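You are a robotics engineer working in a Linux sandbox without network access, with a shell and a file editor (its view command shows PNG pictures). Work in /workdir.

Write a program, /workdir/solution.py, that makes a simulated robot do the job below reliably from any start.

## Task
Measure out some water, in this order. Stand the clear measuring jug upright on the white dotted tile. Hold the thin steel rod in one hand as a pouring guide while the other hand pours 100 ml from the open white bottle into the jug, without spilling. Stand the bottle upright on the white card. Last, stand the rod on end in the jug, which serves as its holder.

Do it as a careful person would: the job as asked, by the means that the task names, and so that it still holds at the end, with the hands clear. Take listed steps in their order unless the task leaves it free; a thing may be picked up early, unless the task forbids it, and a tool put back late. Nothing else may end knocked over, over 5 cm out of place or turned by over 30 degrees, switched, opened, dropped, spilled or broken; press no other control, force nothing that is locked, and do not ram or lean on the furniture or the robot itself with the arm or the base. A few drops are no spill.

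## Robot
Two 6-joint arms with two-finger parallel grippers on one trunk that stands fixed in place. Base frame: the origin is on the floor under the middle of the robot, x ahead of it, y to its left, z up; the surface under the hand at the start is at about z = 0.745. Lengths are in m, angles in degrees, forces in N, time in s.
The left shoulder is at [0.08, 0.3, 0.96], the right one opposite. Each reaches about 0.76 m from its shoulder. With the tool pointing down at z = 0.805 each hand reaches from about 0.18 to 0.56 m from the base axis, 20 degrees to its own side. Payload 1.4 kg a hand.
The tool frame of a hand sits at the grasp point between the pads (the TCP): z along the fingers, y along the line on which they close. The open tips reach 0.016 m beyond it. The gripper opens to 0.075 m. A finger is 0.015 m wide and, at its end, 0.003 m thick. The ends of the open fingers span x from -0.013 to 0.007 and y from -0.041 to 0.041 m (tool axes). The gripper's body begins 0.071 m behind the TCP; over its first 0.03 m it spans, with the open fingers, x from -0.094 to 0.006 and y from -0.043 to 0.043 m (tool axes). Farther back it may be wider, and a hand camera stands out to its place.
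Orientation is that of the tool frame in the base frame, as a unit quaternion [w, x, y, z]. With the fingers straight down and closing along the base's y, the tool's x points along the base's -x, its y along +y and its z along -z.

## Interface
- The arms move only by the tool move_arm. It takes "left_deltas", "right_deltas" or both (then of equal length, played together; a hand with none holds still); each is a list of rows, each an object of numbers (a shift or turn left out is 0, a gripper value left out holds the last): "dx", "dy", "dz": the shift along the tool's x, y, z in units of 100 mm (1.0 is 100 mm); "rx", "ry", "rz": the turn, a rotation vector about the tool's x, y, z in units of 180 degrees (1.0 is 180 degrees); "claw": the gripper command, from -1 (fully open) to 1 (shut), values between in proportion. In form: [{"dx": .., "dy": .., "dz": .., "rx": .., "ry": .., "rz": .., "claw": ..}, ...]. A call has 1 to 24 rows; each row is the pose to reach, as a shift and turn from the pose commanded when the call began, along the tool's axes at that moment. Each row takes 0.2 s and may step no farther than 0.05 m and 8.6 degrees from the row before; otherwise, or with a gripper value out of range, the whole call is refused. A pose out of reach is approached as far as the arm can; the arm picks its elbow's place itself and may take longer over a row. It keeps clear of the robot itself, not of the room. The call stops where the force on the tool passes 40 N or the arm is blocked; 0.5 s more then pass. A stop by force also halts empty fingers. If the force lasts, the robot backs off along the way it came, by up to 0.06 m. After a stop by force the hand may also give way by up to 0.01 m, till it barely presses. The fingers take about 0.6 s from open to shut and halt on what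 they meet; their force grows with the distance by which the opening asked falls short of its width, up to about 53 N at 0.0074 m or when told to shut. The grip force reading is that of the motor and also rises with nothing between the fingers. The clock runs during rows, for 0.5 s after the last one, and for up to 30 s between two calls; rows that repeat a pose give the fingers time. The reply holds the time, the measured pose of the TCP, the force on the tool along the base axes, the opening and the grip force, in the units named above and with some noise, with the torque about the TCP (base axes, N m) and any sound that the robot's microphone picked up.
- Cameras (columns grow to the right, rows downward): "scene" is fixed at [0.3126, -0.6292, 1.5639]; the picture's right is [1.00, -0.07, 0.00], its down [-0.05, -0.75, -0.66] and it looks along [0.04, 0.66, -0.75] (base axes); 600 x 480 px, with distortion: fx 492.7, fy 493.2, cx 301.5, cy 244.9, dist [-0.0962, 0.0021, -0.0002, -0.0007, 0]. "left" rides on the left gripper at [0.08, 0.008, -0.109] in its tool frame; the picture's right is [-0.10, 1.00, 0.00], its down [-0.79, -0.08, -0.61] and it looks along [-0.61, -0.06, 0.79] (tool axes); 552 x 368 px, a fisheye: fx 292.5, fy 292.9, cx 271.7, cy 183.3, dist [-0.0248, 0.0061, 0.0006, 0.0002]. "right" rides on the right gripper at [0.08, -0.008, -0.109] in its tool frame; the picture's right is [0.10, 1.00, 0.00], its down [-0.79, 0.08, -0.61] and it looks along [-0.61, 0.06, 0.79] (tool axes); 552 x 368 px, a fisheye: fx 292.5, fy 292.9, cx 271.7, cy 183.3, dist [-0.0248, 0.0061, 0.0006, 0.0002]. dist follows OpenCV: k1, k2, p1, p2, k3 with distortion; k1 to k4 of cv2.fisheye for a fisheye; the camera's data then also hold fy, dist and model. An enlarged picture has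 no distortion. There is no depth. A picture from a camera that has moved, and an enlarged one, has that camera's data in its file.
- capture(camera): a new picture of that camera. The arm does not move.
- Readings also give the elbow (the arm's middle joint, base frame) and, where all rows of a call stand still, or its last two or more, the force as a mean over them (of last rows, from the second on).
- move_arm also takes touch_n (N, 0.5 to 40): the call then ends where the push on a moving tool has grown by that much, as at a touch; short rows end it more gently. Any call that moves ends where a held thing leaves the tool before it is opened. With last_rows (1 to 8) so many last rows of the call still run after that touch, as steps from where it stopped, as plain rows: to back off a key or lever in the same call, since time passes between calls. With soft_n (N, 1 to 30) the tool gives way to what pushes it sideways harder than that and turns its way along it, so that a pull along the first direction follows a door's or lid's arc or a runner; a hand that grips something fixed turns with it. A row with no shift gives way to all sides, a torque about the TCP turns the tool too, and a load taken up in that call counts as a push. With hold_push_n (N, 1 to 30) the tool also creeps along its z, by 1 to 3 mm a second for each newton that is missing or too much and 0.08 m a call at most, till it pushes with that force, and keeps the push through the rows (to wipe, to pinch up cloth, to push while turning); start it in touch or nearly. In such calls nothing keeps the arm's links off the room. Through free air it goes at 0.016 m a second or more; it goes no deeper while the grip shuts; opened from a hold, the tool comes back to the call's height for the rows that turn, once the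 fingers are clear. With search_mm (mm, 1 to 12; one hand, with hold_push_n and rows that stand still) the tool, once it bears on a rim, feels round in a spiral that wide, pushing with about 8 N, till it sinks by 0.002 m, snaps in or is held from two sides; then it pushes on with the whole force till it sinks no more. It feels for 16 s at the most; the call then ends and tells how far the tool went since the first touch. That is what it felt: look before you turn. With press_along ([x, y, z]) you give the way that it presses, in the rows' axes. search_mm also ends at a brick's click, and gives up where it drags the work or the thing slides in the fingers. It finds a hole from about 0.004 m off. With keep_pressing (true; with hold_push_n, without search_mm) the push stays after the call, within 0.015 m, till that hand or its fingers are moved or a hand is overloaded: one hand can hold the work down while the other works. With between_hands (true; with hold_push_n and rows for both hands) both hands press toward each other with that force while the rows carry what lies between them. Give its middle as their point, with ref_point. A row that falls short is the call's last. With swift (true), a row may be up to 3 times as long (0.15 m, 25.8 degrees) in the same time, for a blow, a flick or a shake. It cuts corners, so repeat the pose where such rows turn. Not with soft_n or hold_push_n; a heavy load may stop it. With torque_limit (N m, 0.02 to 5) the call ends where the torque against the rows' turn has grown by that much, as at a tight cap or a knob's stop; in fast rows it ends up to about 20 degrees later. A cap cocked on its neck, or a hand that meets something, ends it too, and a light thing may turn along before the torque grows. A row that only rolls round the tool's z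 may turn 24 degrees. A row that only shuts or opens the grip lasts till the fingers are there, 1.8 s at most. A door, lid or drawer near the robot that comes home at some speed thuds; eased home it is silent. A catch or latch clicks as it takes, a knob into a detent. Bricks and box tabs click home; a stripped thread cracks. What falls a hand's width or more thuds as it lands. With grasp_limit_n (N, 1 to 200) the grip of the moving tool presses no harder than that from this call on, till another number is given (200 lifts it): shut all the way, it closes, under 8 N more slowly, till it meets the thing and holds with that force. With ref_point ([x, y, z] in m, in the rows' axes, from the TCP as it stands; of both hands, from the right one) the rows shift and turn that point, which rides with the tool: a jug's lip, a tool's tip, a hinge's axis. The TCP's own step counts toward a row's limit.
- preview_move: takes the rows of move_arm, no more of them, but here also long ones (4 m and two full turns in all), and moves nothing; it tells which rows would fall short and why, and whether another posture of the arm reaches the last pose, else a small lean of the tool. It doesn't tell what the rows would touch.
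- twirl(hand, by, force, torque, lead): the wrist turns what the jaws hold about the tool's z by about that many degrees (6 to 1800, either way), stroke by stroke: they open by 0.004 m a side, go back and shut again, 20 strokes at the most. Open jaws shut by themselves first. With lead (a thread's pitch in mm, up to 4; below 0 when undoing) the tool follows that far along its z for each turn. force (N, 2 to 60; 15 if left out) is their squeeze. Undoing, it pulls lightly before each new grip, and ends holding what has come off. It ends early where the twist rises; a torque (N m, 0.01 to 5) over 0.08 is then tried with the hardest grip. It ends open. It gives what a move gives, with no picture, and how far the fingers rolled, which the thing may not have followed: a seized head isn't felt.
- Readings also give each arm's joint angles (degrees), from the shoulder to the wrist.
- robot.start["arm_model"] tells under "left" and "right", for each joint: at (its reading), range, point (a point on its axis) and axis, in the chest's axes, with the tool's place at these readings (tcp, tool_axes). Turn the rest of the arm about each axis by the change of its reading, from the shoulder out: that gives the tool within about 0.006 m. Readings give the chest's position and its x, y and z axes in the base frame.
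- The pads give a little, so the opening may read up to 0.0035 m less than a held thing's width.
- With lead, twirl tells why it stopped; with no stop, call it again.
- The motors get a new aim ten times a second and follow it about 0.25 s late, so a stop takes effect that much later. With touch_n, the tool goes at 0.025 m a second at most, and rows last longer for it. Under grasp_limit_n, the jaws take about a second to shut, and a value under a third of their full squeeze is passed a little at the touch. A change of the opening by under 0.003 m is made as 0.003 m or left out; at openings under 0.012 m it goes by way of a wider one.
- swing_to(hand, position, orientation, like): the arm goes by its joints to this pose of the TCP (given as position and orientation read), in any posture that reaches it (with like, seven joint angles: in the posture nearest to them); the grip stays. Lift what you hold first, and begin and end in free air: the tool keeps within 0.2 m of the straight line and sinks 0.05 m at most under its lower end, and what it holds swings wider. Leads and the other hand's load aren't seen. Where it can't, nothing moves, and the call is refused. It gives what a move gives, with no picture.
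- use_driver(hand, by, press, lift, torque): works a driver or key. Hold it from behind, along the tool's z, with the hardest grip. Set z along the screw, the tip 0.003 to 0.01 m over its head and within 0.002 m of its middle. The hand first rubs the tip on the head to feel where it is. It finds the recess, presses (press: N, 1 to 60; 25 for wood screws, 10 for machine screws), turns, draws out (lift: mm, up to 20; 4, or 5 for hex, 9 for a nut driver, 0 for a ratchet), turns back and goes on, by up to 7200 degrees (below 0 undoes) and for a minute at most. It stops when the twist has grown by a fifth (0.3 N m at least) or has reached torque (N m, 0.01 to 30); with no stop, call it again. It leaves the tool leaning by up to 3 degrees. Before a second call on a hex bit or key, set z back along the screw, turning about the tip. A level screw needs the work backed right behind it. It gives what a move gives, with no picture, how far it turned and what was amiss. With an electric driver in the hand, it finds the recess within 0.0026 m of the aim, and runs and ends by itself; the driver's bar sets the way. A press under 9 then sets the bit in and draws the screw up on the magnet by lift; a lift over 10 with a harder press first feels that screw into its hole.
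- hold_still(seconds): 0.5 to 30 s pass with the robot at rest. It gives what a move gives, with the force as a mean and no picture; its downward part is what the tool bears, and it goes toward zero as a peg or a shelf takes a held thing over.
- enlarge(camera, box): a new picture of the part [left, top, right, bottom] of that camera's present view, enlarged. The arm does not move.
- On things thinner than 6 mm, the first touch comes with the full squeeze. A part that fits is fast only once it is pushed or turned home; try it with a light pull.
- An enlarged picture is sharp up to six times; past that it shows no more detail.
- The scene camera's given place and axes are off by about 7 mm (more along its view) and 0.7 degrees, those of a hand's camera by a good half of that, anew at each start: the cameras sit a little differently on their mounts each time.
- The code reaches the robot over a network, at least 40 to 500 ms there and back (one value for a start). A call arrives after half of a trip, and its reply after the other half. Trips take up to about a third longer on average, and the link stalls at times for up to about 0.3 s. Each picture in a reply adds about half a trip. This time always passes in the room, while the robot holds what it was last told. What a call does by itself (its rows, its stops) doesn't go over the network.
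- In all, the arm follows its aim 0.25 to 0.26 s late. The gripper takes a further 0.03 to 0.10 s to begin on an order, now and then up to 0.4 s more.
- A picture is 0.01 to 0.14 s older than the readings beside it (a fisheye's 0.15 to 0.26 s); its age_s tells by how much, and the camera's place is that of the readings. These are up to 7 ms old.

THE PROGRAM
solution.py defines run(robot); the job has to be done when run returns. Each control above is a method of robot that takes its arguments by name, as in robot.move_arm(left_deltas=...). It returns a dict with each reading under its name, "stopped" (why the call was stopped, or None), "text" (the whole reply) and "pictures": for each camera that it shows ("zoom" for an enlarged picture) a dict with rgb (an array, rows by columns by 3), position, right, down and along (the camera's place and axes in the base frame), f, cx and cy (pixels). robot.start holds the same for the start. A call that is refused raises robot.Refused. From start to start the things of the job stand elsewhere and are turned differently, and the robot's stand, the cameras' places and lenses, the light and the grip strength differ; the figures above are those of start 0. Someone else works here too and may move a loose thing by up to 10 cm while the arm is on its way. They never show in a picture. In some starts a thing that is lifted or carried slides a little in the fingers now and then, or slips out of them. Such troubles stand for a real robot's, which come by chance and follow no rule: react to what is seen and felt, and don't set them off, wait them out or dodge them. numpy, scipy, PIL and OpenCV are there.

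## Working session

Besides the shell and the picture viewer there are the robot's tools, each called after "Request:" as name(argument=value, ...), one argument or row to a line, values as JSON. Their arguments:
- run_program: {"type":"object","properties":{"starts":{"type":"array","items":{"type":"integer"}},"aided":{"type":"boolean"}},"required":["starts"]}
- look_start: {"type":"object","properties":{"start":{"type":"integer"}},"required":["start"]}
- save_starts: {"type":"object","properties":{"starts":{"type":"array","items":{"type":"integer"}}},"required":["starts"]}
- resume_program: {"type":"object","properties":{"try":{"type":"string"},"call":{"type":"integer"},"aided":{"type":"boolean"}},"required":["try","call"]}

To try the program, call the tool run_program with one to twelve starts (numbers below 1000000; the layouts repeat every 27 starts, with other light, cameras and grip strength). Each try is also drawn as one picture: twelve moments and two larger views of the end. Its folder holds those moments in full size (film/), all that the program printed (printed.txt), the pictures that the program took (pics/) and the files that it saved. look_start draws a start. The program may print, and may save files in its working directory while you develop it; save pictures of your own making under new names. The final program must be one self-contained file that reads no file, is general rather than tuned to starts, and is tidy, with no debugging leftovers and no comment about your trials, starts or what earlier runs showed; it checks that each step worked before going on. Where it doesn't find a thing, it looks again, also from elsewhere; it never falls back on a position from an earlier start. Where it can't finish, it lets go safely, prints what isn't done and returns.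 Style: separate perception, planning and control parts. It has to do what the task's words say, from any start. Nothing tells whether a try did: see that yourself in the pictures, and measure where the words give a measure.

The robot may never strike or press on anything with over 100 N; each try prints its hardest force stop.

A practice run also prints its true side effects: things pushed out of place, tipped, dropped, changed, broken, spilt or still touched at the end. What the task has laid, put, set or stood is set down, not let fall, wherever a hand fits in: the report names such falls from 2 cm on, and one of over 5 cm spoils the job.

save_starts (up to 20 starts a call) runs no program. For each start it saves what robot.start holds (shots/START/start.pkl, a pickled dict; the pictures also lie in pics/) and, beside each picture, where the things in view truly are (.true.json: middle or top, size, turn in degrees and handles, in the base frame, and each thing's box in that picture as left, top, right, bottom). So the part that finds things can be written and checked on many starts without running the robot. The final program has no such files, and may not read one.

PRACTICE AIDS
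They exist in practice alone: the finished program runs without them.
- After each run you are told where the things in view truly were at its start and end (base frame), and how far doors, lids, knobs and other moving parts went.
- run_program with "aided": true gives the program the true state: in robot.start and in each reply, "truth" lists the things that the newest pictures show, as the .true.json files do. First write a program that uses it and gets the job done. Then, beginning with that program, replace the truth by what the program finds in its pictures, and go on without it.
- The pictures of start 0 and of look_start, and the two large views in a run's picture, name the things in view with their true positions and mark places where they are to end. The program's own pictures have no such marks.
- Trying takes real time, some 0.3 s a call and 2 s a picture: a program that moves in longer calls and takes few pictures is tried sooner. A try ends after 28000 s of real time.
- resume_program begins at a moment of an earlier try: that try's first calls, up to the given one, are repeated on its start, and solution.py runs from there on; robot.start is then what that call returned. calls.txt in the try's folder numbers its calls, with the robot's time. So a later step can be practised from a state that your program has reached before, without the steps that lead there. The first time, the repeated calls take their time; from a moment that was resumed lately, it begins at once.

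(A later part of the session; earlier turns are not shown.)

Request:
run_program(
  starts=[0,1,4,15,21,8],
  aided=true,
)

```text
start 0: the program ran to its end; ended at 805 s after 540 calls; force stops 0; side effects: extension bar is still touched; picture: runs/014_start0/film.png
truly, at the start (base frame, m): measuring jug middle [0.571, -0.065, 0.817], turned -155.0 degrees; calibration tile middle [0.317, -0.067, 0.753], turned 104.0 degrees; extension bar middle [0.356, 0.167, 0.754], turned 127.0 degrees; water bottle middle [0.391, -0.187, 0.839], turned 163.0 degrees; index card middle [0.517, -0.262, 0.746], turned -20.0 degrees; bottle cap middle [0.58, 0.27, 0.753], turned 0.0 degrees
truly, at the end (base frame, m): measuring jug middle [0.306, -0.057, 0.833], turned 164.0 degrees; calibration tile middle [0.316, -0.067, 0.753], turned 104.0 degrees; extension bar middle [0.333, -0.025, 0.979], turned 98.0 degrees; water bottle middle [0.516, -0.264, 0.841], turned -145.0 degrees; index card middle [0.518, -0.261, 0.746], turned -20.0 degrees; right wall cupboard door middle [0.487, 0.101, 1.449], turned to -0.0 degrees (shut 0.0, open 108.0)
truly, parts that move: right wall cupboard door turns from 0 (shut) to 108 (open) degrees: -0 at the start, -0 to -0 on the way, -0 at the end
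04 t605 v179] level tilt 85.0 97.4 ml ['110.1/0.041', '104.9/0.027', '103.5/0.037', '105.3/0.012', '99.6/0.011', '99.4/0.012', '100.1/0.011']
[413 t617 v183] level tilt 85.2 98.2 ml ['101.3/0.010', '101.3/0.010', '100.0/0.010', '99.3/0.010']
[422 t630 v187] level tilt 75.2 100.5 ml ['103.9/0.013', '103.0/0.010', '102.6/0.012', '102.9/0.008']
[422 t630 v187] == done dose
[427 t641 v188] in hand bottle 0.32 change [ 5.8 -1.2 -2.5] [ 0.5  3.  -0.7] err [ 0. -0.  4.] yaw 126/-146 tilt 4.2/7
[436 t654 v188] grip right (0.075,) 0.0749 0.2 [0.8, -0.6, 2.7]
[443 t664 v192] find bottle 4 0.48 err [1. 1. 0.] yaw 128/-145 tilt 0.0/0
[451 t674 v197] find card 4 0.49 err [1. 0. 1.] yaw 161/-20 tilt 0.0/0
[451 t674 v197] == done stand_bottle
[461 t684 v203] find jug 6 0.44 err [-0. -1.  1.] yaw 163/164 tilt 0.0/0
[461 t684 v203]   turn 0.14 err [-0. -1.  1.] yaw 162/164 tilt 0.0/0
[463 t686 v204] in hand rod 0.45 change [-21.   -1.2  -5.7] [ 0.8 -9.6 -0. ] err [14. 13. -1.] yaw 129/100 tilt 31.6/124
[463 t686 v204] rod rest [31. 11.]
[475 t701 v210] in hand rod 0.38 change [36.1  2.4  8.6] [-1.  15.7  0.1] err [-3. -0.  1.] yaw 96/98 tilt 16.7/81
Trouble in standing the rod in the jug: the rod has slid in the fingers.
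[476 t705 v210] grip left (0,) 0.0103 53.1 [-0.9, 0.7, -2.2]
[491 t719 v216] find jug 6 0.00 err [-0. -1.  1.] yaw 162/164 tilt 0.0/0
[499 t728 v218] find jug 2 0.00 err [ -49. -366.  -15.] yaw 0/164 tilt 0.0/0
Trouble in standing the rod in the jug: the right arm finds no way.
[512 t748 v221] grip left (0,) 0.0103 53.0 [-0.1, 0.9, -0.7]
Trouble in standing the rod in the jug: the right arm finds no way.
[523 t766 v223] grip left (0,) 0.0103 53.1 [-0.5, 0.5, -1.0]
Trouble in standing the rod in the jug: the right arm finds no way.
[524 t771 v223] grip left (0,) 0.0103 53.4 [0.7, 1.0, -1.6]
Trouble in standing the rod in the jug: the right arm finds no way.
[532 t790 v224] grip left (0,) 0.0103 53.1 [-0.3, 1.1, -1.7]
Trouble in clearing the right hand: the right arm finds no way.
[533 t795 v224] grip left (0,) 0.0103 52.6 [-0.9, 1.8, -1.9]
Trouble in clearing the left hand: the right arm finds no way.
[534 t799 v224] grip left (0,) 0.0103 53.1 [-0.8, 0.7, -1.4]
Trouble in clearing the right hand: the right arm finds no way.
[535 t805 v224] grip left (0,) 0.0103 53.4 [-0.1, 0.2, -1.3]
Trouble in clearing the left hand: the right arm finds no way.
Not done: standing the rod in the jug.
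The jug holds about 101 ml.
real time 1664 cpu 124 calls 535 pictures 225

start 1: the program ran to its end; ended at 896 s after 550 calls; force stops 0; side effects: none; picture: runs/014_start1/film.png
truly, at the start (base frame, m): measuring jug middle [0.572, 0.129, 0.817], turned 175.0 degrees; calibration tile middle [0.337, -0.001, 0.753], turned -1.0 degrees; extension bar middle [0.362, 0.138, 0.754], turned -64.0 degrees; water bottle middle [0.406, -0.137, 0.839], turned 104.0 degrees; index card middle [0.587, -0.107, 0.746], turned -23.0 degrees; bottle cap middle [0.63, 0.32, 0.753], turned 0.0 degrees
truly, at the end (base frame, m): measuring jug middle [0.328, 0.0, 0.833], turned 138.0 degrees; calibration tile middle [0.336, -0.001, 0.753], turned 0.0 degrees; extension bar middle [0.304, -0.018, 0.839], turned -174.0 degrees; water bottle middle [0.589, -0.107, 0.841], turned 130.0 degrees; index card middle [0.588, -0.106, 0.746], turned -23.0 degrees; bottle cap middle [0.63, 0.32, 0.753], turned 0.0 degrees
truly, parts that move: right wall cupboard door turns from 0 (shut) to 108 (open) degrees: 0 at the start, 0 to 0 on the way, 0 at the end
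'72.5/0.099', '61.4/0.053', '74.8/0.097', '76.8/0.073', '70.5/0.063', '79.4/0.070', '82.0/0.059', '78.9/0.053', '80.6/0.054', '81.6/0.056', '75.8/0.023', '83.1/0.034']
[343 t570 v149] level tilt 91.0 91.6 ml ['92.4/0.057', '87.7/0.042', '87.2/0.052', '95.3/0.048', '95.9/0.075', '90.5/0.050', '92.7/0.097', '94.7/0.045', '95.3/0.033', '89.9/0.036', '89.9/0.043', '89.7/0.036']
[368 t606 v161] level tilt 91.3 90.2 ml ['88.2/0.026', '88.7/0.015', '87.4/0.028', '86.7/0.036', '89.5/0.032', '90.3/0.026', '89.9/0.017', '91.0/0.013', '87.6/0.033', '87.9/0.020', '89.9/0.027', '89.1/0.023']
[393 t642 v173] level tilt 91.6 93.3 ml ['90.4/0.066', '103.0/0.065', '96.2/0.124', '96.2/0.051', '91.6/0.045', '94.1/0.046', '95.8/0.058', '94.2/0.058', '93.4/0.022', '91.9/0.045', '90.1/0.032', '91.3/0.024']
[418 t678 v185] level tilt 91.9 94.0 ml ['93.4/0.066', '95.5/0.073', '92.6/0.031', '92.7/0.041', '93.4/0.033', '91.9/0.023', '91.6/0.032', '92.6/0.056', '92.2/0.047', '92.8/0.051', '92.4/0.038', '91.7/0.045']
[443 t714 v197] level tilt 92.1 103.7 ml ['101.9/0.055', '112.4/0.047', '99.3/0.057', '109.2/0.085', '108.4/0.063', '103.5/0.052', '103.2/0.042', '102.3/0.028', '102.7/0.034', '101.2/0.040', '100.4/0.038', '104.0/0.063']
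[468 t750 v209] level tilt 82.1 106.2 ml ['105.1/0.055', '104.4/0.051', '104.9/0.059', '104.0/0.036', '102.6/0.045', '105.1/0.062', '103.6/0.053', '103.0/0.049', '104.4/0.055', '104.6/0.046', '106.8/0.066', '104.4/0.064']
[468 t750 v209] == done dose
[473 t762 v210] in hand bottle 0.31 change [-0.5  0.8 -0.2] [-0.2 -1.9  0.4] err [-1. -2.  1.] yaw 111/129 tilt 2.6/2
[482 t775 v210] grip right (0.075,) 0.075 0.1 [-5.1, -1.0, 0.7]
[489 t787 v214] find bottle 4 0.59 err [1. 2. 0.] yaw 112/130 tilt 0.0/0
[496 t799 v218] find card 4 0.56 err [ 1. -1.  1.] yaw 157/-23 tilt 0.0/0
[496 t799 v218] == done stand_bottle
[505 t814 v224] find jug 6 0.38 err [-0.  0.  1.] yaw 138/138 tilt 0.0/0
[505 t814 v224]   turn 0.14 err [-1. -0.  1.] yaw 140/138 tilt 0.0/0
[508 t822 v225] in hand rod 0.53 change [-2.8  0.3  0.1] [-0.1 -1.2  0. ] err [-1.  4.  5.] yaw 94/95 tilt 41.3/72
[508 t822 v225] rod rest [41. 11.]
[518 t842 v230] in hand rod 0.38 change [ 0.7 -0.3  7.5] [ 0.4  1.3 -0. ] err [1. 1. 1.] yaw -171/-170 tilt 38.8/131
[529 t861 v230] grip left (0.022,) 0.0221 0.1 [-0.8, 1.3, 0.8]
[538 t879 v234] rod in jug 0.39 err [ 3.  2. -0.] yaw -173/-174 tilt 15.4/106
[538 t879 v234] == done stand_rod
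The jug holds about 106 ml.
real time 2276 cpu 83 calls 550 pictures 235

start 4: the program ran to its end; ended at 840 s after 523 calls; force stops 0; side effects: none; picture: runs/014_start4/film.png
truly, at the start (base frame, m): measuring jug middle [0.48, -0.065, 0.817], turned -108.0 degrees; calibration tile middle [0.293, -0.015, 0.753], turned 148.0 degrees; extension bar middle [0.386, 0.193, 0.754], turned -70.0 degrees; water bottle middle [0.278, -0.231, 0.839], turned -140.0 degrees; index card middle [0.573, -0.24, 0.746], turned -7.0 degrees; bottle cap middle [0.58, 0.27, 0.753], turned 0.0 degrees
truly, at the end (base frame, m): measuring jug middle [0.282, -0.006, 0.833], turned 147.0 degrees; calibration tile middle [0.293, -0.015, 0.753], turned 148.0 degrees; extension bar middle [0.263, -0.014, 0.84], turned 173.0 degrees; water bottle middle [0.573, -0.238, 0.841], turned -170.0 degrees; index card middle [0.571, -0.239, 0.746], turned -7.0 degrees; bottle cap middle [0.58, 0.27, 0.753], turned 0.0 degrees
truly, parts that move: right wall cupboard door turns from 0 (shut) to 108 (open) degrees: 0 at the start, 0 to 0 on the way, 0 at the end; left wall cupboard door turns from 0 (shut) to 108 (open) degrees: 0 at the start, 0 to 0 on the way, 0 at the end
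err [-1. -3.  2.] yaw 81/78 tilt 22.2/111
Trouble in standing the rod in the jug: the rod has slid in the fingers.
[399 t628 v169] grip left (0,) 0.0103 57.9 [-0.9, -0.3, -0.2]
[409 t643 v175] find jug 6 0.42 err [-1. -0.  1.] yaw 146/147 tilt 0.0/0
[409 t643 v175]   turn 0.06 err [-2. -1.  1.] yaw 147/147 tilt 0.0/0
[411 t649 v176] in hand rod 0.45 change [-31.8  -2.5  -2.6] [  0.9 -13.7   0.1] err [ -4. -14.   9.] yaw 79/78 tilt 35.9/111
[411 t649 v176] rod rest [31. 11.]
[421 t668 v181] in hand rod 0.43 change [36.8  1.   0.7] [-0.3 16.3  0.1] err [-1. -3.  3.] yaw 151/151 tilt 14.2/105
Trouble in standing the rod in the jug: the rod has slid in the fingers.
[422 t672 v181] grip left (0,) 0.0103 58.0 [1.0, -0.5, -3.1]
[432 t684 v187] find jug 6 0.45 err [-2. -1.  1.] yaw 147/147 tilt 0.0/0
[432 t684 v187]   turn 0.15 err [-1. -1.  1.] yaw 146/147 tilt 0.0/0
[434 t690 v188] in hand rod 0.51 change [-45.5  -1.1  -4.4] [  0.4 -19.9  -0.1] err [ 14. -11.  12.] yaw 150/150 tilt 34.2/105
[434 t690 v188] rod rest [41. 11.]
[444 t708 v193] in hand rod 0.45 change [45.4  1.8  6.3] [-0.6 20.1  0. ] err [ 1. -1.  1.] yaw -177/-178 tilt 20.2/111
Trouble in standing the rod in the jug: the rod has slid in the fingers.
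[445 t712 v193] grip left (0,) 0.0103 58.0 [0.3, -0.4, -0.3]
[455 t726 v199] find jug 6 0.44 err [-1. -0.  1.] yaw 146/147 tilt 0.0/0
[455 t726 v199]   turn 0.06 err [-2. -1.  1.] yaw 148/147 tilt 0.0/0
[458 t734 v200] in hand rod 0.45 change [-39.3  -1.1  -2.9] [  0.9 -16.9  -0.1] err [17. -1. 10.] yaw -180/-178 tilt 37.0/111
[458 t734 v200] rod rest [41. 11.]
[468 t751 v205] in hand rod 0.37 change [39.8  0.6  3.9] [-0.5 16.9  0.2] err [ 1. -1.  1.] yaw -178/-178 tilt 23.3/114
Trouble in standing the rod in the jug: the rod has slid in the fingers.
[469 t755 v205] grip left (0,) 0.0103 57.8 [1.6, -3.4, 1.0]
[479 t766 v211] find jug 6 0.41 err [-2. -1.  1.] yaw 148/147 tilt 0.0/0
[479 t766 v211]   turn 0.08 err [3. 4. 1.] yaw 123/147 tilt 0.0/0
[481 t771 v212] in hand rod 0.46 change [-4.9 -0.8  0.3] [ 0.4 -2.1 -0.1] err [ 4. -1.  1.] yaw -179/-178 tilt 25.4/114
[481 t771 v212] rod rest [31. 11.]
[491 t789 v217] in hand rod 0.47 change [ 4.8  0.6 -1.2] [-0.5  2.1  0.1] err [-2. -0. -1.] yaw 180/180 tilt 32.1/60
[502 t808 v217] grip left (0.022,) 0.0224 0.0 [0.3, 0.4, -0.3]
[511 t823 v221] rod in jug 0.35 err [-1.  1. -2.] yaw 178/173 tilt 15.6/76
[511 t823 v221] == done stand_rod
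The jug holds about 97 ml.
real time 1832 cpu 91 calls 523 pictures 222

start 15: the program ran to its end; ended at 1174 s after 776 calls; force stops 0; side effects: none; picture: runs/014_start15/film.png
truly, at the start (base frame, m): measuring jug middle [0.494, 0.113, 0.817], turned -108.0 degrees; calibration tile middle [0.335, 0.032, 0.753], turned -83.0 degrees; extension bar middle [0.223, 0.123, 0.754], turned -96.0 degrees; water bottle middle [0.327, -0.122, 0.839], turned 164.0 degrees; index card middle [0.512, -0.147, 0.746], turned -151.0 degrees; bottle cap middle [0.53, 0.37, 0.753], turned 0.0 degrees
truly, at the end (base frame, m): measuring jug middle [0.325, 0.035, 0.833], turned 170.0 degrees; calibration tile middle [0.335, 0.032, 0.753], turned -83.0 degrees; extension bar middle [0.331, 0.065, 0.839], turned 111.0 degrees; water bottle middle [0.514, -0.148, 0.841], turned 179.0 degrees; index card middle [0.515, -0.146, 0.746], turned -151.0 degrees; bottle cap middle [0.53, 0.37, 0.753], turned 0.0 degrees
truly, parts that move: right wall cupboard door turns from 0 (shut) to 108 (open) degrees: 0 at the start, 0 to 0 on the way, -0 at the end
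'90.1/0.023', '91.5/0.032', '97.2/0.023', '90.2/0.042', '94.1/0.030', '93.5/0.028', '92.0/0.022', '92.5/0.038', '93.1/0.029', '91.6/0.028', '90.3/0.032']
[604 t913 v258] level tilt 84.6 91.6 ml ['90.6/0.038', '92.2/0.029', '92.8/0.041', '92.5/0.036', '89.9/0.027', '91.5/0.038', '91.7/0.034', '94.5/0.027', '92.9/0.030', '92.2/0.041', '91.1/0.036', '91.0/0.026']
[629 t947 v270] level tilt 84.8 103.1 ml ['105.9/0.072', '111.6/0.068', '106.3/0.036', '104.4/0.042', '101.3/0.026', '105.7/0.029', '101.2/0.024', '103.1/0.046', '102.3/0.029', '101.6/0.023', '104.0/0.032', '105.4/0.036']
[654 t982 v282] level tilt 74.8 104.3 ml ['101.9/0.028', '103.2/0.036', '104.0/0.033', '104.0/0.032', '100.6/0.026', '101.7/0.029', '100.9/0.032', '104.7/0.026', '104.3/0.020', '104.4/0.030', '104.5/0.031', '103.3/0.027']
[654 t982 v282] == done dose
[659 t993 v283] in hand bottle 0.28 change [12.8 -0.4 -9.9] [ 0.1  5.5 -0.2] err [ 2. -1.  2.] yaw 120/179 tilt 6.6/9
[668 t1006 v283] grip right (0.075,) 0.0749 0.1 [-1.1, -0.3, -0.4]
[675 t1017 v287] find bottle 4 0.61 err [2. 2. 0.] yaw 120/179 tilt 0.0/0
[681 t1028 v291] find card 4 0.47 err [2. 1. 1.] yaw 29/-151 tilt 0.0/0
[681 t1028 v291] == done stand_bottle
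[691 t1042 v297] find jug 6 0.34 err [ 0. -0.  0.] yaw 172/170 tilt 0.0/0
[691 t1042 v297]   turn 0.15 err [1. 1. 0.] yaw 169/170 tilt 0.0/0
[693 t1049 v298] in hand rod 0.31 change [-27.2   1.6  -5.6] [ -0.8 -12.3   0. ] err [ 9. 14. -4.] yaw 138/124 tilt 36.9/55
[693 t1049 v298] rod rest [31. 11.]
[705 t1068 v304] in hand rod 0.37 change [25.5 -1.1  4. ] [-0.7  9.4 -0.4] err [-1. -2.  3.] yaw 122/122 tilt 23.0/115
Trouble in standing the rod in the jug: the rod has slid in the fingers.
[706 t1071 v304] grip left (0,) 0.0091 55.5 [-2.0, 2.2, -2.7]
[716 t1084 v310] find jug 6 0.38 err [1. 1. 0.] yaw 169/170 tilt 0.0/0
[716 t1084 v310]   turn 0.04 err [1. 1. 0.] yaw 169/170 tilt 0.0/0
[719 t1092 v311] in hand rod 0.38 change [4.1 2.5 0.3] [-0.6  1.8 -0.1] err [ 0. -1.  3.] yaw 127/123 tilt 22.1/115
[719 t1092 v311] rod rest [21. 11.]
[728 t1107 v316] in hand rod 0.37 change [-2.6 -0.7  1.1] [ 0.4 -1.9  0.1] err [ 0. -1.  2.] yaw 104/104 tilt 21.5/113
[739 t1125 v316] grip left (0.022,) 0.0224 0.0 [-1.3, 0.9, 2.2]
[755 t1145 v323] rod in jug 0.29 err [-38. -51.  -0.] yaw -116/111 tilt 12.0/108
[762 t1159 v327] rod in jug 0.31 err [ 0. -4. -1.] yaw 119/111 tilt 16.3/108
[762 t1159 v327] == done stand_rod
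The jug holds about 104 ml.
real time 2170 cpu 128 calls 774 pictures 328

start 21: the program ran to its end; ended at 909 s after 428 calls; force stops 0; side effects: none; picture: runs/014_start21/film.png
truly, at the start (base frame, m): measuring jug middle [0.608, 0.089, 0.817], turned -48.0 degrees; calibration tile middle [0.475, -0.135, 0.753], turned 113.0 degrees; extension bar middle [0.459, 0.247, 0.754], turned 80.0 degrees; water bottle middle [0.5, -0.282, 0.839], turned -161.0 degrees; index card middle [0.656, -0.222, 0.746], turned -47.0 degrees; bottle cap middle [0.63, 0.27, 0.753], turned 0.0 degrees
truly, at the end (base frame, m): measuring jug middle [0.478, -0.14, 0.833], turned 27.0 degrees; calibration tile middle [0.47, -0.155, 0.753], turned 107.0 degrees; extension bar middle [0.454, 0.247, 0.754], turned 83.0 degrees; water bottle middle [0.657, -0.223, 0.841], turned -122.0 degrees; index card middle [0.657, -0.222, 0.746], turned -48.0 degrees; bottle cap middle [0.63, 0.27, 0.753], turned 0.0 degrees
127] level tilt 90.6 85.0 ml ['84.5/0.025', '85.3/0.019', '84.1/0.021', '89.1/0.021']
[300 t616 v132] level tilt 91.1 97.4 ml ['97.1/0.068', '97.9/0.023', '96.8/0.026', '96.6/0.022', '98.1/0.015']
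[309 t633 v136] level tilt 91.3 97.1 ml ['96.6/0.019', '98.6/0.015', '97.4/0.015', '96.1/0.026']
[324 t662 v143] level tilt 91.5 112.7 ml ['99.7/0.077', '105.9/0.085', '106.7/0.059', '111.1/0.023', '113.2/0.018', '112.7/0.021', '112.6/0.021']
[333 t679 v147] level tilt 81.5 110.7 ml ['111.7/0.021', '110.6/0.021', '110.3/0.018', '110.6/0.018']
[333 t679 v147] == done dose
[338 t693 v148] in hand bottle 0.27 change [ 1.6 -0.1 -2.5] [ 0.   2.4 -0.1] err [-2. -1.  1.] yaw 97/-123 tilt 3.3/4
[343 t704 v148] grip right (0.075,) 0.0751 0.0 [-3.6, 1.0, 1.8]
[350 t715 v152] find bottle 4 0.53 err [ 0. -0. -2.] yaw 0/-122 tilt 0.0/0
[356 t726 v156] find card 4 0.56 err [-2.  0.  1.] yaw 132/-48 tilt 0.0/0
[356 t726 v156] == done stand_bottle
Trouble in standing the rod in the jug: the right arm finds no way.
[364 t749 v160] grip left (0,) 0.0101 49.8 [1.8, -1.1, -1.5]
Trouble in standing the rod in the jug: the right arm finds no way.
[373 t774 v164] grip left (0,) 0.0101 49.8 [1.5, -1.2, -1.6]
Trouble in standing the rod in the jug: the right arm finds no way.
[379 t790 v166] grip left (0,) 0.0101 49.9 [0.6, -1.0, -0.2]
[390 t814 v172] find jug 6 0.28 err [-1. -0.  1.] yaw 27/27 tilt 0.0/0
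[390 t814 v172]   turn 0.00 err [ -2. -15.   1.] yaw -38/27 tilt 0.0/0
[392 t822 v173] in hand rod 0.48 change [-1.2 -1.3 -0. ] [ 0.  -0.5  0. ] err [-1.  3.  5.] yaw 139/140 tilt 41.8/100
[392 t822 v173] rod rest None
Trouble in standing the rod in the jug: there is no way to stand the rod in the jug.
[393 t825 v173] grip left (0,) 0.0101 49.7 [0.6, -0.5, -1.1]
[406 t848 v180] find jug 6 0.29 err [ -2. -15.   1.] yaw -38/27 tilt 0.0/0
[406 t848 v180]   turn 0.00 err [-11. -21.   1.] yaw -80/27 tilt 0.0/0
[408 t855 v181] in hand rod 0.47 change [0.3 0.1 0. ] [-0.3  0.1 -0. ] err [-1.  2.  5.] yaw 138/140 tilt 41.5/100
[408 t855 v181] rod rest None
Trouble in standing the rod in the jug: there is no way to stand the rod in the jug.
[409 t858 v181] grip left (0,) 0.0101 50.0 [0.8, -0.4, -1.8]
[412 t863 v181] grip left (0,) 0.0101 49.8 [-0.7, -0.3, -1.0]
[418 t885 v181] grip left (0, 1.5) 0.0107 5.7 [-4.8, -1.9, 0.0]
[420 t893 v181] grip left (0.03,) 0.0299 0.0 [-0.1, -0.5, 1.5]
Not done: standing the rod in the jug.
The jug holds about 111 ml.
real time 1663 cpu 81 calls 428 pictures 182

start 8: the program ran to its end; ended at 982 s after 599 calls; force stops 0; side effects: none; picture: runs/014_start8/film.png
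truly, at the start (base frame, m): measuring jug middle [0.68, 0.06, 0.817], turned 169.0 degrees; calibration tile middle [0.472, -0.094, 0.753], turned -154.0 degrees; extension bar middle [0.469, 0.243, 0.754], turned 145.0 degrees; water bottle middle [0.511, -0.276, 0.839], turned -1.0 degrees; index card middle [0.755, -0.203, 0.746], turned 10.0 degrees; bottle cap middle [0.73, 0.27, 0.753], turned 0.0 degrees
truly, at the end (base frame, m): measuring jug middle [0.454, -0.081, 0.833], turned 157.0 degrees; calibration tile middle [0.472, -0.094, 0.753], turned -153.0 degrees; extension bar middle [0.464, -0.077, 0.834], turned 116.0 degrees; water bottle middle [0.755, -0.201, 0.841], turned 37.0 degrees; index card middle [0.768, -0.192, 0.746], turned 9.0 degrees
truly, parts that move: right wall cupboard door turns from 0 (shut) to 108 (open) degrees: 0 at the start, 0 to 0 on the way, 0 at the end
1/51
[375 t625 v175] gauge usable 33
[378 t632 v176] level tilt 65.8 -0.1 ml ['-0.2/0.005']
[381 t636 v177] level tilt 71.5 -0.4 ml ['-0.5/0.005']
[384 t641 v178] level tilt 75.0 -0.6 ml ['-0.9/0.006']
[387 t645 v179] level tilt 77.3 -0.5 ml ['-1.0/0.005']
[390 t649 v180] level tilt 79.4 1.3 ml ['1.0/0.005']
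[393 t653 v181] level tilt 81.2 -0.0 ml ['-0.6/0.006']
[418 t690 v193] level tilt 83.1 42.7 ml ['-1.1/0.060', '1.7/0.034', '-0.5/0.055', '-4.9/0.048', '6.3/0.167', '10.8/0.107', '13.7/0.117', '43.5/0.176', '42.1/0.174', '43.4/0.169', '42.3/0.170', '41.6/0.169']
[433 t712 v200] level tilt 84.9 44.5 ml ['20.2/0.210', '16.9/0.182', '27.6/0.148', '42.0/0.018', '43.9/0.024', '44.0/0.024', '44.8/0.014']
[458 t749 v212] level tilt 86.6 72.1 ml ['57.7/0.074', '67.0/0.030', '65.5/0.034', '65.5/0.025', '64.0/0.011', '62.7/0.011', '70.9/0.023', '66.6/0.032', '70.3/0.023', '73.9/0.022', '72.8/0.028', '69.6/0.011']
[473 t771 v219] level tilt 87.5 77.4 ml ['79.3/0.037', '74.9/0.043', '82.4/0.016', '77.1/0.014', '76.6/0.013', '75.8/0.012', '77.3/0.012']
[488 t793 v226] level tilt 88.3 92.5 ml ['70.6/0.067', '92.9/0.023', '98.5/0.025', '92.3/0.011', '91.5/0.009', '90.2/0.011', '93.2/0.011']
[505 t818 v234] level tilt 88.5 100.4 ml ['99.1/0.012', '98.9/0.045', '100.3/0.016', '99.4/0.033', '100.4/0.013', '100.1/0.013', '99.5/0.012', '99.1/0.010']
[514 t832 v238] level tilt 78.5 101.0 ml ['98.7/0.008', '100.4/0.009', '100.9/0.009', '100.4/0.009']
[514 t832 v238] == done dose
[521 t845 v240] in hand bottle 0.23 change [ 0.9 -1.1 -0.2] [-0.  -2.5  0. ] err [ 3.  2. -4.] yaw 83/31 tilt 3.9/3
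[529 t858 v240] grip right (0.075,) 0.075 0.0 [12.4, 0.7, -0.9]
[537 t871 v244] find bottle 4 0.52 err [-1. -4.  0.] yaw 82/37 tilt 0.0/0
[543 t879 v248] find card 4 0.51 err [-1. -5.  1.] yaw 9/9 tilt 0.0/0
[543 t879 v248] == done stand_bottle
[553 t897 v254] find jug 6 0.34 err [-1.  1.  1.] yaw 156/157 tilt 0.0/0
[553 t897 v254]   turn 0.38 err [-1.  1.  1.] yaw 156/157 tilt 0.0/0
[556 t908 v255] in hand rod 0.46 change [-0.4 -0.4 -0. ] [-0.3 -0.2 -0. ] err [-0. -0.  3.] yaw 112/113 tilt 33.4/106
[556 t908 v255] rod rest [43. 23.]
[566 t928 v260] in hand rod 0.32 change [3.2 1.2 1.7] [-1.   0.3 -0. ] err [-2.  2. -1.] yaw 121/121 tilt 41.7/56
[578 t949 v260] grip left (0.022,) 0.0221 0.1 [2.1, -2.3, 1.0]
[587 t964 v264] rod in jug 0.40 err [-0.  1. -2.] yaw 113/116 tilt 31.2/63
[587 t964 v264] == done stand_rod
The jug holds about 101 ml.
real time 1863 cpu 84 calls 599 pictures 265
```

```bash
cd /workdir && cut -c1-210 runs/014_start0/printed.txt | head -120
```

```text
Trouble in finding the things: move_arm stopped in row 14 (left hand): the arm was blocked (forearm on something outside); the commanded pose is now the measured one.
Trouble in finding the things: move_arm stopped in row 4 (left hand): the arm was blocked (forearm on something outside); the commanded pose is now the measured one.
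Trouble in finding the things: move_arm stopped in row 4 (left hand): the arm was blocked (forearm on something outside); the commanded pose is now the measured one.
Trouble in finding the things: move_arm stopped in row 3 (left hand): the arm was blocked (forearm on something outside); the commanded pose is now the measured one.
[152 t190 v80] calibrate 20 1.4 0.7
[152 t190 v80] tile [-0.0031  0.0035  0.    ] err [0. 0. 8.] yaw 105/104 tilt 0.0/0
[152 t190 v80] find bottle 26 0.61 err [-1.  1.  0.] yaw 0/163 tilt 0.0/0
[152 t190 v80] find card 26 0.49 err [-1.  2.  1.] yaw 160/-20 tilt 0.0/0
[152 t190 v80] find rod 26 0.51 err [-7. -7. -2.] yaw -52/127 tilt 91.6/0
[152 t190 v80] find jug 26 0.34 err [26.  7.  1.] yaw 0/-155 tilt 0.0/0
[152 t190 v80]   turn 0.16 err [-1.  1.  1.] yaw -156/-155 tilt 0.0/0
[152 t190 v80] == done get_bearings
[162 t233 v86] find jug 6 0.39 err [25. 10.  1.] yaw 0/-155 tilt 0.0/0
[162 t233 v86]   turn 0.39 err [-2.  3.  1.] yaw -154/-155 tilt 0.0/0
[164 t238 v86] grip left (0.035,) 0.035 0.0 [0.2, -3.8, -0.3]
[167 t245 v87] find jug 1 0.45 err [32. 11.  1.] yaw 0/-155 tilt 0.0/0
[167 t245 v87] still there jug True
[174 t255 v87] grip left (0, 200) 0.0068 52.9 [-3.5, 2.5, 2.4]
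[176 t256 v88] in hand jug 0.31 change [ 1.7 -2.8  8.1] [ 0.4 -2.7 -0.8] err [ 9. -2. -4.] yaw -154/-163 tilt 1.8/2
[180 t264 v90] tile [-0.0031  0.0035  0.    ] err [-1.  1.  8.] yaw 105/104 tilt 0.0/0
[182 t267 v91] in hand jug 0.32 change [-1.   0.  -7.5] [-4.   4.8 -2.7] err [  1. -10.  -0.] yaw 170/157 tilt 8.4/5
[191 t280 v91] grip left (0.035,) 0.0346 0.1 [-0.5, 2.6, 2.2]
[201 t294 v97] find jug 6 0.33 err [1. 1. 1.] yaw 165/165 tilt 0.0/0
[201 t294 v97]   turn 0.32 err [1. 1. 1.] yaw 163/165 tilt 0.0/0
[203 t302 v97] == done stand_jug
[209 t310 v101] find rod 4 0.43 err [-4.  3. -2.] yaw -50/127 tilt 91.6/0
[209 t310 v101] rod shift True
[210 t315 v101] grip left (0.03,) 0.0296 0.0 [2.7, -1.0, 0.0]
[212 t318 v102] find rod 1 0.44 err [-14.  11.  -2.] yaw 119/127 tilt 91.6/0
[212 t318 v102] still there rod True
[218 t327 v102] grip left (0, 200) 0.0103 52.8 [1.9, -1.2, 0.2]
Trouble in pouring the water along the rod: move_arm stopped in row 10 (left hand): the held thing left the tool; the commanded pose is now the measured one.
[220 t333 v102] grip left (0.03,) 0.03 0.0 [0.4, -0.1, 0.3]
[229 t346 v106] find rod 4 0.52 err [-1.  0. -2.] yaw 99/97 tilt 91.6/58
[235 t354 v110] find rod 4 0.57 err [-3.  1. -2.] yaw 99/97 tilt 91.6/58
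[236 t357 v110] grip left (0.03,) 0.03 0.1 [2.4, -0.9, -0.1]
[238 t359 v111] find rod 1 0.38 err [-0.  2. -2.] yaw 98/97 tilt 91.6/58
[238 t359 v111] still there rod True
[241 t366 v111] grip left (0, 1.5) 0.011 5.7 [1.2, 0.6, 3.3]
[244 t374 v111] grip left (0,) 0.0103 53.2 [-1.4, -1.8, 0.5]
[246 t376 v112] in hand rod 0.43 change [-9.1 -1.1 -0.3] [ 0.4 -4.  -0. ] err [-7.  1.  5.] yaw 98/96 tilt 52.0/80
[246 t376 v112] == done take_rod
[252 t383 v116] find card 4 0.74 err [4. 0. 1.] yaw 160/-20 tilt 0.0/0
[258 t391 v120] find bottle 4 0.65 err [-0.  1.  0.] yaw 0/163 tilt 0.0/0
[259 t395 v120] grip right (0.075,) 0.0749 0.0 [2.3, -1.7, 1.2]
[262 t403 v121] find bottle 1 0.27 err [-4. -2.  0.] yaw 0/163 tilt 0.0/0
[262 t403 v121] still there bottle True
[271 t415 v121] grip right (0, 200) 0.0669 52.5 [-1.2, -0.5, 0.7]
[273 t417 v122] in hand bottle 0.28 change [-2.7 -0.9  0.8] [ 0.3 -2.7 -0.5] err [-1. -2.  4.] yaw -1/163 tilt 3.1/4
[273 t417 v122] == done take_bottle
[273 t417 v122] pour bearing 130 back 0.003 slant 34 bottle 118.0 -0.9
[276 t428 v123] find jug 1 0.42 err [-1. -0.  1.] yaw 163/165 tilt 0.0/0
[276 t428 v123] still there jug True
[278 t431 v124] in hand bottle 0.32 change [ 0.3 -0.2 -0.3] [ 0.   0.3 -0. ] err [-2.  0.  3.] yaw 126/-155 tilt 2.8/2
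[279 t431 v125] in hand rod 0.38 change [-14.4  -2.   -1.8] [ 0.5 -6.4 -0. ] err [6. 6. 2.] yaw 124/108 tilt 30.0/122
[283 t437 v125] == done line_up
[290 t446 v127] in hand bottle 0.23 change [-4.4  2.1  5. ] [-0.4 -5.3  0.6] err [-3. -1.  4.] yaw 130/-149 tilt 44.9/51
[291 t446 v128] gauge usable 25
[294 t453 v129] level tilt 65.8 1.4 ml ['2.7/0.008']
[297 t457 v130] level tilt 71.6 0.0 ml ['2.6/0.008']
[300 t462 v131] level tilt 75.0 -0.2 ml ['2.1/0.009']
[303 t466 v132] level tilt 77.3 0.2 ml ['2.8/0.007']
[306 t470 v133] level tilt 79.4 -1.7 ml ['0.6/0.013']
[321 t490 v140] level tilt 81.2 24.6 ml ['29.3/0.305', '0.2/0.242', '41.0/0.047', '27.4/0.008', '26.5/0.011', '28.8/0.009', '26.1/0.012']
[340 t516 v149] level tilt 83.1 63.3 ml ['59.6/0.076', '52.8/0.032', '67.5/0.017', '69.2/0.017', '68.2/0.017', '61.1/0.011', '65.3/0.010', '66.9/0.015', '66.1/0.011']
[365 t551 v161] level tilt 84.2 93.9 ml ['94.4/0.092', '83.2/0.020', '89.5/0.043', '95.2/0.044', '87.7/0.026', '89.7/0.029', '88.4/0.040', '90.1/0.026', '93.3/0.035', '96.7/0.024', '95.9/0.031', '96.7/0.015']
[378 t568 v167] level tilt 84.4 89.5 ml ['99.6/0.012', '99.3/0.013', '93.1/0.013', '91.9/0.012', '91.4/0.014', '91.9/0.011']
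[389 t584 v172] level tilt 84.8 90.9 ml ['103.7/0.027', '92.4/0.013', '97.2/0.023', '93.4/0.011', '93.3/0.011']
[404 t605 v179] level tilt 85.0 97.4 ml ['110.1/0.041', '104.9/0.027', '103.5/0.037', '105.3/0.012', '99.6/0.011', '99.4/0.012', '100.1/0.011']
[413 t617 v183] level tilt 85.2 98.2 ml ['101.3/0.010', '101.3/0.010', '100.0/0.010', '99.3/0.010']
[422 t630 v187] level tilt 75.2 100.5 ml ['103.9/0.013', '103.0/0.010', '102.6/0.012', '102.9/0.008']
[422 t630 v187] == done dose
[427 t641 v188] in hand bottle 0.32 change [ 5.8 -1.2 -2.5] [ 0.5  3.  -0.7] err [ 0. -0.  4.] yaw 126/-146 tilt 4.2/7
[436 t654 v188] grip right (0.075,) 0.0749 0.2 [0.8, -0.6, 2.7]
[443 t664 v192] find bottle 4 0.48 err [1. 1. 0.] yaw 128/-145 tilt 0.0/0
[451 t674 v197] find card 4 0.49 err [1. 0. 1.] yaw 161/-20 tilt 0.0/0
[451 t674 v197] == done stand_bottle
[461 t684 v203] find jug 6 0.44 err [-0. -1.  1.] yaw 163/164 tilt 0.0/0
[461 t684 v203]   turn 0.14 err [-0. -1.  1.] yaw 162/164 tilt 0.0/0
[463 t686 v204] in hand rod 0.45 change [-21.   -1.2  -5.7] [ 0.8 -9.6 -0. ] err [14. 13. -1.] yaw 129/100 tilt 31.6/124
[463 t686 v204] rod rest [31. 11.]
[475 t701 v210] in hand rod 0.38 change [36.1  2.4  8.6] [-1.  15.7  0.1] err [-3. -0.  1.] yaw 96/98 tilt 16.7/81
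Trouble in standing the rod in the jug: the rod has slid in the fingers.
[476 t705 v210] grip left (0,) 0.0103 53.1 [-0.9, 0.7, -2.2]
[491 t719 v216] find jug 6 0.00 err [-0. -1.  1.] yaw 162/164 tilt 0.0/0
[499 t728 v218] find jug 2 0.00 err [ -49. -366.  -15.] yaw 0/164 tilt 0.0/0
Trouble in standing the rod in the jug: the right arm finds no way.
[512 t748 v221] grip left (0,) 0.0103 53.0 [-0.1, 0.9, -0.7]
Trouble in standing the rod in the jug: the right arm finds no way.
[523 t766 v223] grip left (0,) 0.0103 53.1 [-0.5, 0.5, -1.0]
Trouble in standing the rod in the jug: the right arm finds no way.
[524 t771 v223] grip left (0,) 0.0103 53.4 [0.7, 1.0, -1.6]
Trouble in standing the rod in the jug: the right arm finds no way.
[532 t790 v224] grip left (0,) 0.0103 53.1 [-0.3, 1.1, -1.7]
Trouble in clearing the right hand: the right arm finds no way.
[533 t795 v224] grip left (0,) 0.0103 52.6 [-0.9, 1.8, -1.9]
Trouble in clearing the left hand: the right arm finds no way.
[534 t799 v224] grip left (0,) 0.0103 53.1 [-0.8, 0.7, -1.4]
Trouble in clearing the right hand: the right arm finds no way.
[535 t805 v224] grip left (0,) 0.0103 53.4 [-0.1, 0.2, -1.3]
Trouble in clearing the left hand: the right arm finds no way.
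Not done: standing the rod in the jug.
The jug holds about 101 ml.
real time 1664 cpu 124 calls 535 pictures 225
```

View /workdir/runs/014_start0/film.png

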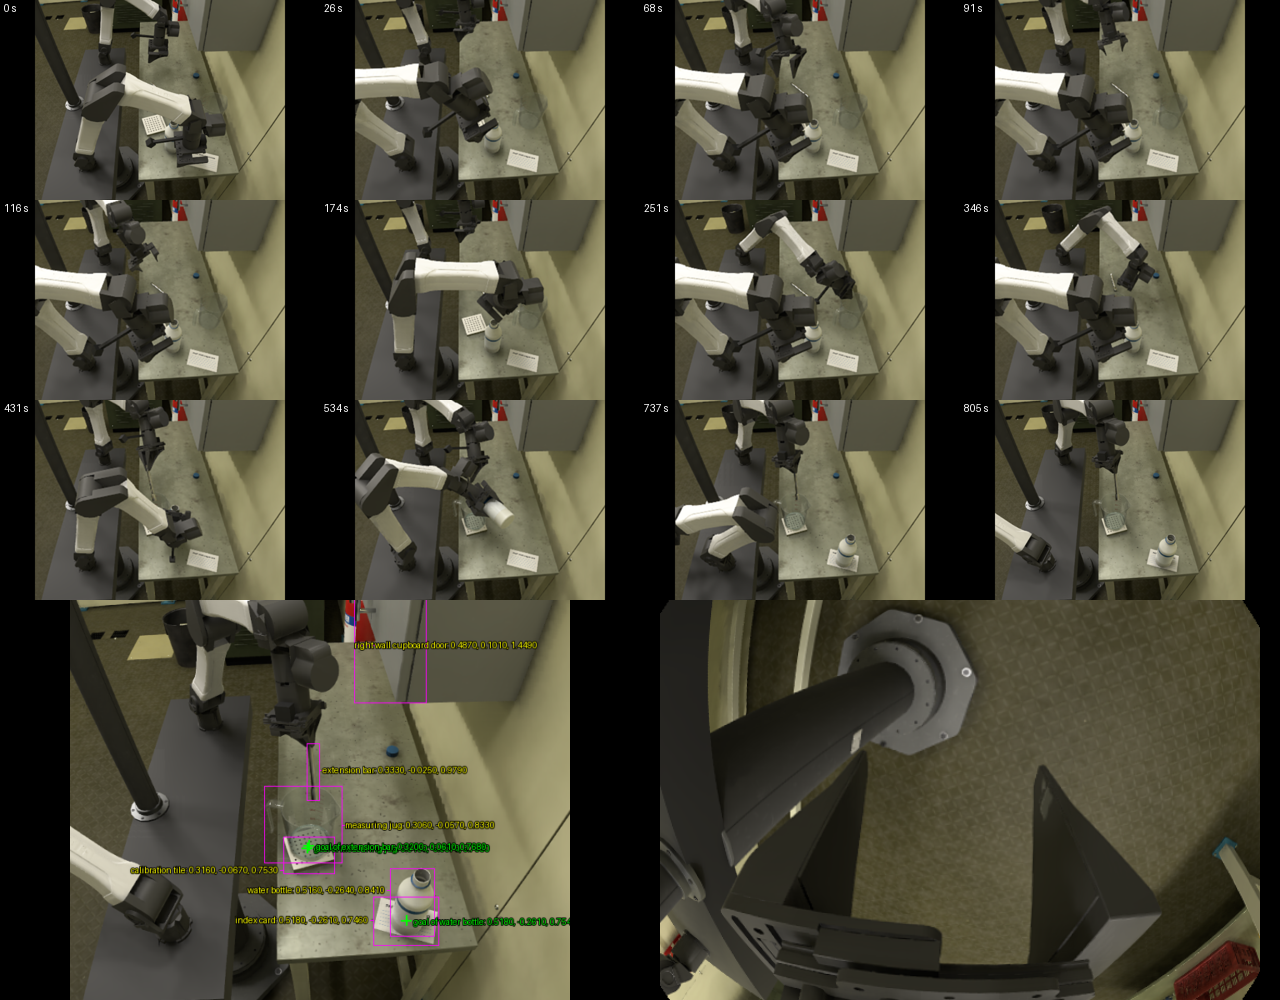

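```bash
cd /workdir && ls runs/014_start0 runs/014_start0/film | head -40; sed -n 1,45p runs/014_start0/calls.txt | cut -c1-200; sed -n 474,500p runs/014_start0/calls.txt | cut -c1-200
```

```text
runs/014_start0:
calls.txt
film
film.png
pics
printed.txt
solution.py
views.pkl

runs/014_start0/film:
00_0s.png
01_26s.png
02_68s.png
03_91s.png
04_116s.png
05_174s.png
06_251s.png
07_346s.png
08_431s.png
09_534s.png
10_737s.png
11_805s.png
1 1.1 s hold_still
2 1.1 s capture
3 1.3 s capture
4 3.9 s move_arm
5 7.5 s move_arm
6 7.5 s capture
7 7.7 s capture
8 9.0 s move_arm
9 10.8 s move_arm
10 10.9 s capture
11 13.6 s move_arm
12 13.7 s capture
13 16.8 s move_arm
14 17.9 s move_arm
15 19.6 s move_arm
16 19.7 s capture
17 21.8 s move_arm
18 21.9 s capture
19 24.1 s move_arm
20 25.9 s move_arm
21 26.0 s capture
22 26.1 s enlarge
23 27.8 s move_arm
24 30.4 s move_arm
25 30.4 s capture
26 30.6 s enlarge
27 33.1 s move_arm
28 36.6 s move_arm
29 36.7 s capture
30 36.9 s enlarge
31 40.6 s move_arm
32 40.7 s capture
33 40.8 s enlarge
34 43.4 s move_arm
35 43.4 s capture
36 43.6 s enlarge
37 45.5 s move_arm
38 45.6 s capture
39 46.7 s hold_still
40 46.8 s capture
41 48.0 s hold_still
42 48.0 s capture
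43 49.2 s hold_still
44 49.3 s enlarge
45 54.8 s move_arm
474 698.7 s capture
475 698.8 s enlarge
476 700.0 s move_arm
477 700.1 s capture
478 700.2 s enlarge
479 701.4 s move_arm
480 701.5 s capture
481 704.9 s move_arm
482 705.9 s move_arm
483 706.6 s move_arm
484 707.9 s move_arm
485 709.0 s move_arm
486 709.0 s capture
487 709.2 s enlarge
488 711.7 s move_arm
489 714.0 s move_arm
490 714.1 s capture
491 714.3 s enlarge
492 717.6 s move_arm
493 718.4 s move_arm
494 719.2 s move_arm
495 719.2 s capture
496 719.4 s enlarge
497 721.5 s move_arm
498 722.5 s move_arm
499 723.9 s move_arm
500 724.0 s capture
```

```bash
cd /workdir && grep -h -i "trouble" runs/014_start{1,4,15,21,8}/printed.txt | cut -c1-220; cat dev/lib.py
```

```text
Trouble in standing the rod in the jug: the rod has slid in the fingers.
Trouble in standing the rod in the jug: the rod has slid in the fingers.
Trouble in standing the rod in the jug: the rod has slid in the fingers.
Trouble in standing the rod in the jug: the rod has slid in the fingers.
Trouble in pouring the water along the rod: the rod is not where it seemed to be.
Trouble in pouring the water along the rod: move_arm stopped in row 12 (left hand): the arm was blocked (forearm on something outside); the commanded pose is now the measured one.
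Trouble in pouring the water along the rod: move_arm stopped in row 9 (left hand): the held thing left the tool; the commanded pose is now the measured one.
Trouble in pouring the water along the rod: the rod did not swing into line.
Trouble in standing the rod in the jug: the rod has slid in the fingers.
Trouble in standing the jug on the tile: the tile has been moved.
Trouble in standing the rod in the jug: the right arm finds no way.
Trouble in standing the rod in the jug: the right arm finds no way.
Trouble in standing the rod in the jug: the right arm finds no way.
Trouble in standing the rod in the jug: there is no way to stand the rod in the jug.
Trouble in standing the rod in the jug: there is no way to stand the rod in the jug.
Trouble in finding the things: the card is not to be seen.
import glob,pickle,sys,os
for _f in sorted(glob.glob('/workdir/src/[0-6]*.py')): exec(compile(open(_f).read(),_f,'exec'))
from common import tile as montage
np.set_printoptions(precision=4,suppress=True,linewidth=170)
def load(run,final=True):
    d=glob.glob(f'/workdir/runs/{run}*')[0] if not run.startswith('/') else run
    L=pickle.load(open(d+'/views.pkl','rb'));last={r['hand']:r['errors'] for r in L};out=[]
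    for r in L:
        m=ArmModel(r['hand'],r['mount']);m.set_errors(last[r['hand']] if final else r['errors'])
        p=dict(r['picture']);p['rgb']=cv2.imdecode(p['png'],1);v=View(p,m,r['gap']);v.tag=r['tag'];v.truth=r['truth'];v.call=r['call'];v.index=len(out);out.append(v)
    return out
def bgr(v,mask=False):
    im=v.rgb[:,:,::-1].copy()
    if mask:
        cv2.drawContours(im,cv2.findContours(v.free,1,1)[0],-1,(255,0,255),1)
    cv2.putText(im,str(v.index),(4,14),0,.5,(0,255,255));return im
def dots(im,v,pts,col=(0,0,255),s=1):
    for u in v.project(np.reshape(pts,(-1,3))):
        if np.isfinite(u).all() and np.abs(u).max()<5000: cv2.circle(im,tuple(((u+.5)*s*16-8).astype(int)),8,col,-1,cv2.LINE_AA,4)
    return im

def true_pose(T,name):
    n=dict(jug='measuring jug',tile='calibration tile',bottle='water bottle',card='index card',rod='extension bar',cap='bottle cap')[name];t=T[n]
    z=dict(tile=TILE_TOP,card=CARD_TOP,rod=BENCH+.008,cap=BENCH).get(name,t['foot_top_z'][0])
    P=shift([*t['centre'][:2],z])@turn(Z,rad(t['yaw']))
    return P@shift([-.0143,0,0]) if name=='jug' else P
def loadcal(run):
    """views recalibrated with the present code, gauge shifted onto the truth"""
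    d=glob.glob(f'/workdir/runs/{run}*')[0] if not run.startswith('/') else run
    V=load(d,False);M={}
    for v in V: v.model=M.setdefault(v.model.name,v.model)
    T={}
    for v in V[::-1]: T.update(v.truth or {})
    f=d+'/recal.pkl'
    if not os.path.exists(f):
        for m in M.values(): m.set_errors(np.zeros(18))
        S=[];c=true_pose(T,'tile')[:3,3]
        for v in V:
            if v.tag=='cal' and v.fisheye is None:
                v.locate();P=find_dots(v,c)
                if P is not None: S.append((v,P))
        P,mis=calibrate(list(M.values()),S)
        if mis.max()>2.5:
            S.pop(mis.argmax());P,mis=calibrate(list(M.values()),S)
        off=min([apply(P,s*TILE_MIDDLE)-c for s in (1,-1)],key=lambda o:-1) if math.cos(yaw_of(P)-yaw_of(true_pose(T,'tile')))>0 else apply(P,-TILE_MIDDLE)-c
        print('gauge',off.round(4),mis.max().round(1))
        for m in M.values(): m.errors[3:6]-=off
        pickle.dump({h:m.errors for h,m in M.items()},open(f,'wb'))
    for h,e in pickle.load(open(f,'rb')).items(): M[h].set_errors(e)
    for v in V: v.locate()
    return V,T
def heat(a,lo=None,hi=None):
    lo=np.nanmin(a) if lo is None else lo;hi=np.nanmax(a) if hi is None else hi
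    return cv2.applyColorMap(np.clip(np.nan_to_num((a-lo)/(hi-lo))*255,0,255).astype(np.uint8),cv2.COLORMAP_INFERNO)
def true_pose(T,name):
    n=dict(jug='measuring jug',tile='calibration tile',bottle='water bottle',card='index card',rod='extension bar',cap='bottle cap')[name];t=T[n]
    if name=='rod': return lying_rod(t['centre'],rad(t['yaw']))
    z=dict(tile=TILE_TOP,card=CARD_TOP,cap=BENCH).get(name,t['foot_top_z'][0])
    P=shift([*t['centre'][:2],z])@turn(Z,rad(t['yaw']))
    return P@shift([-.0143,0,0]) if name=='jug' else P
def err(a,b):
    s,w=difference(a,b);return f'{(w*1e3).round(1)} {np.degrees(norm(s)):.1f}deg'
```

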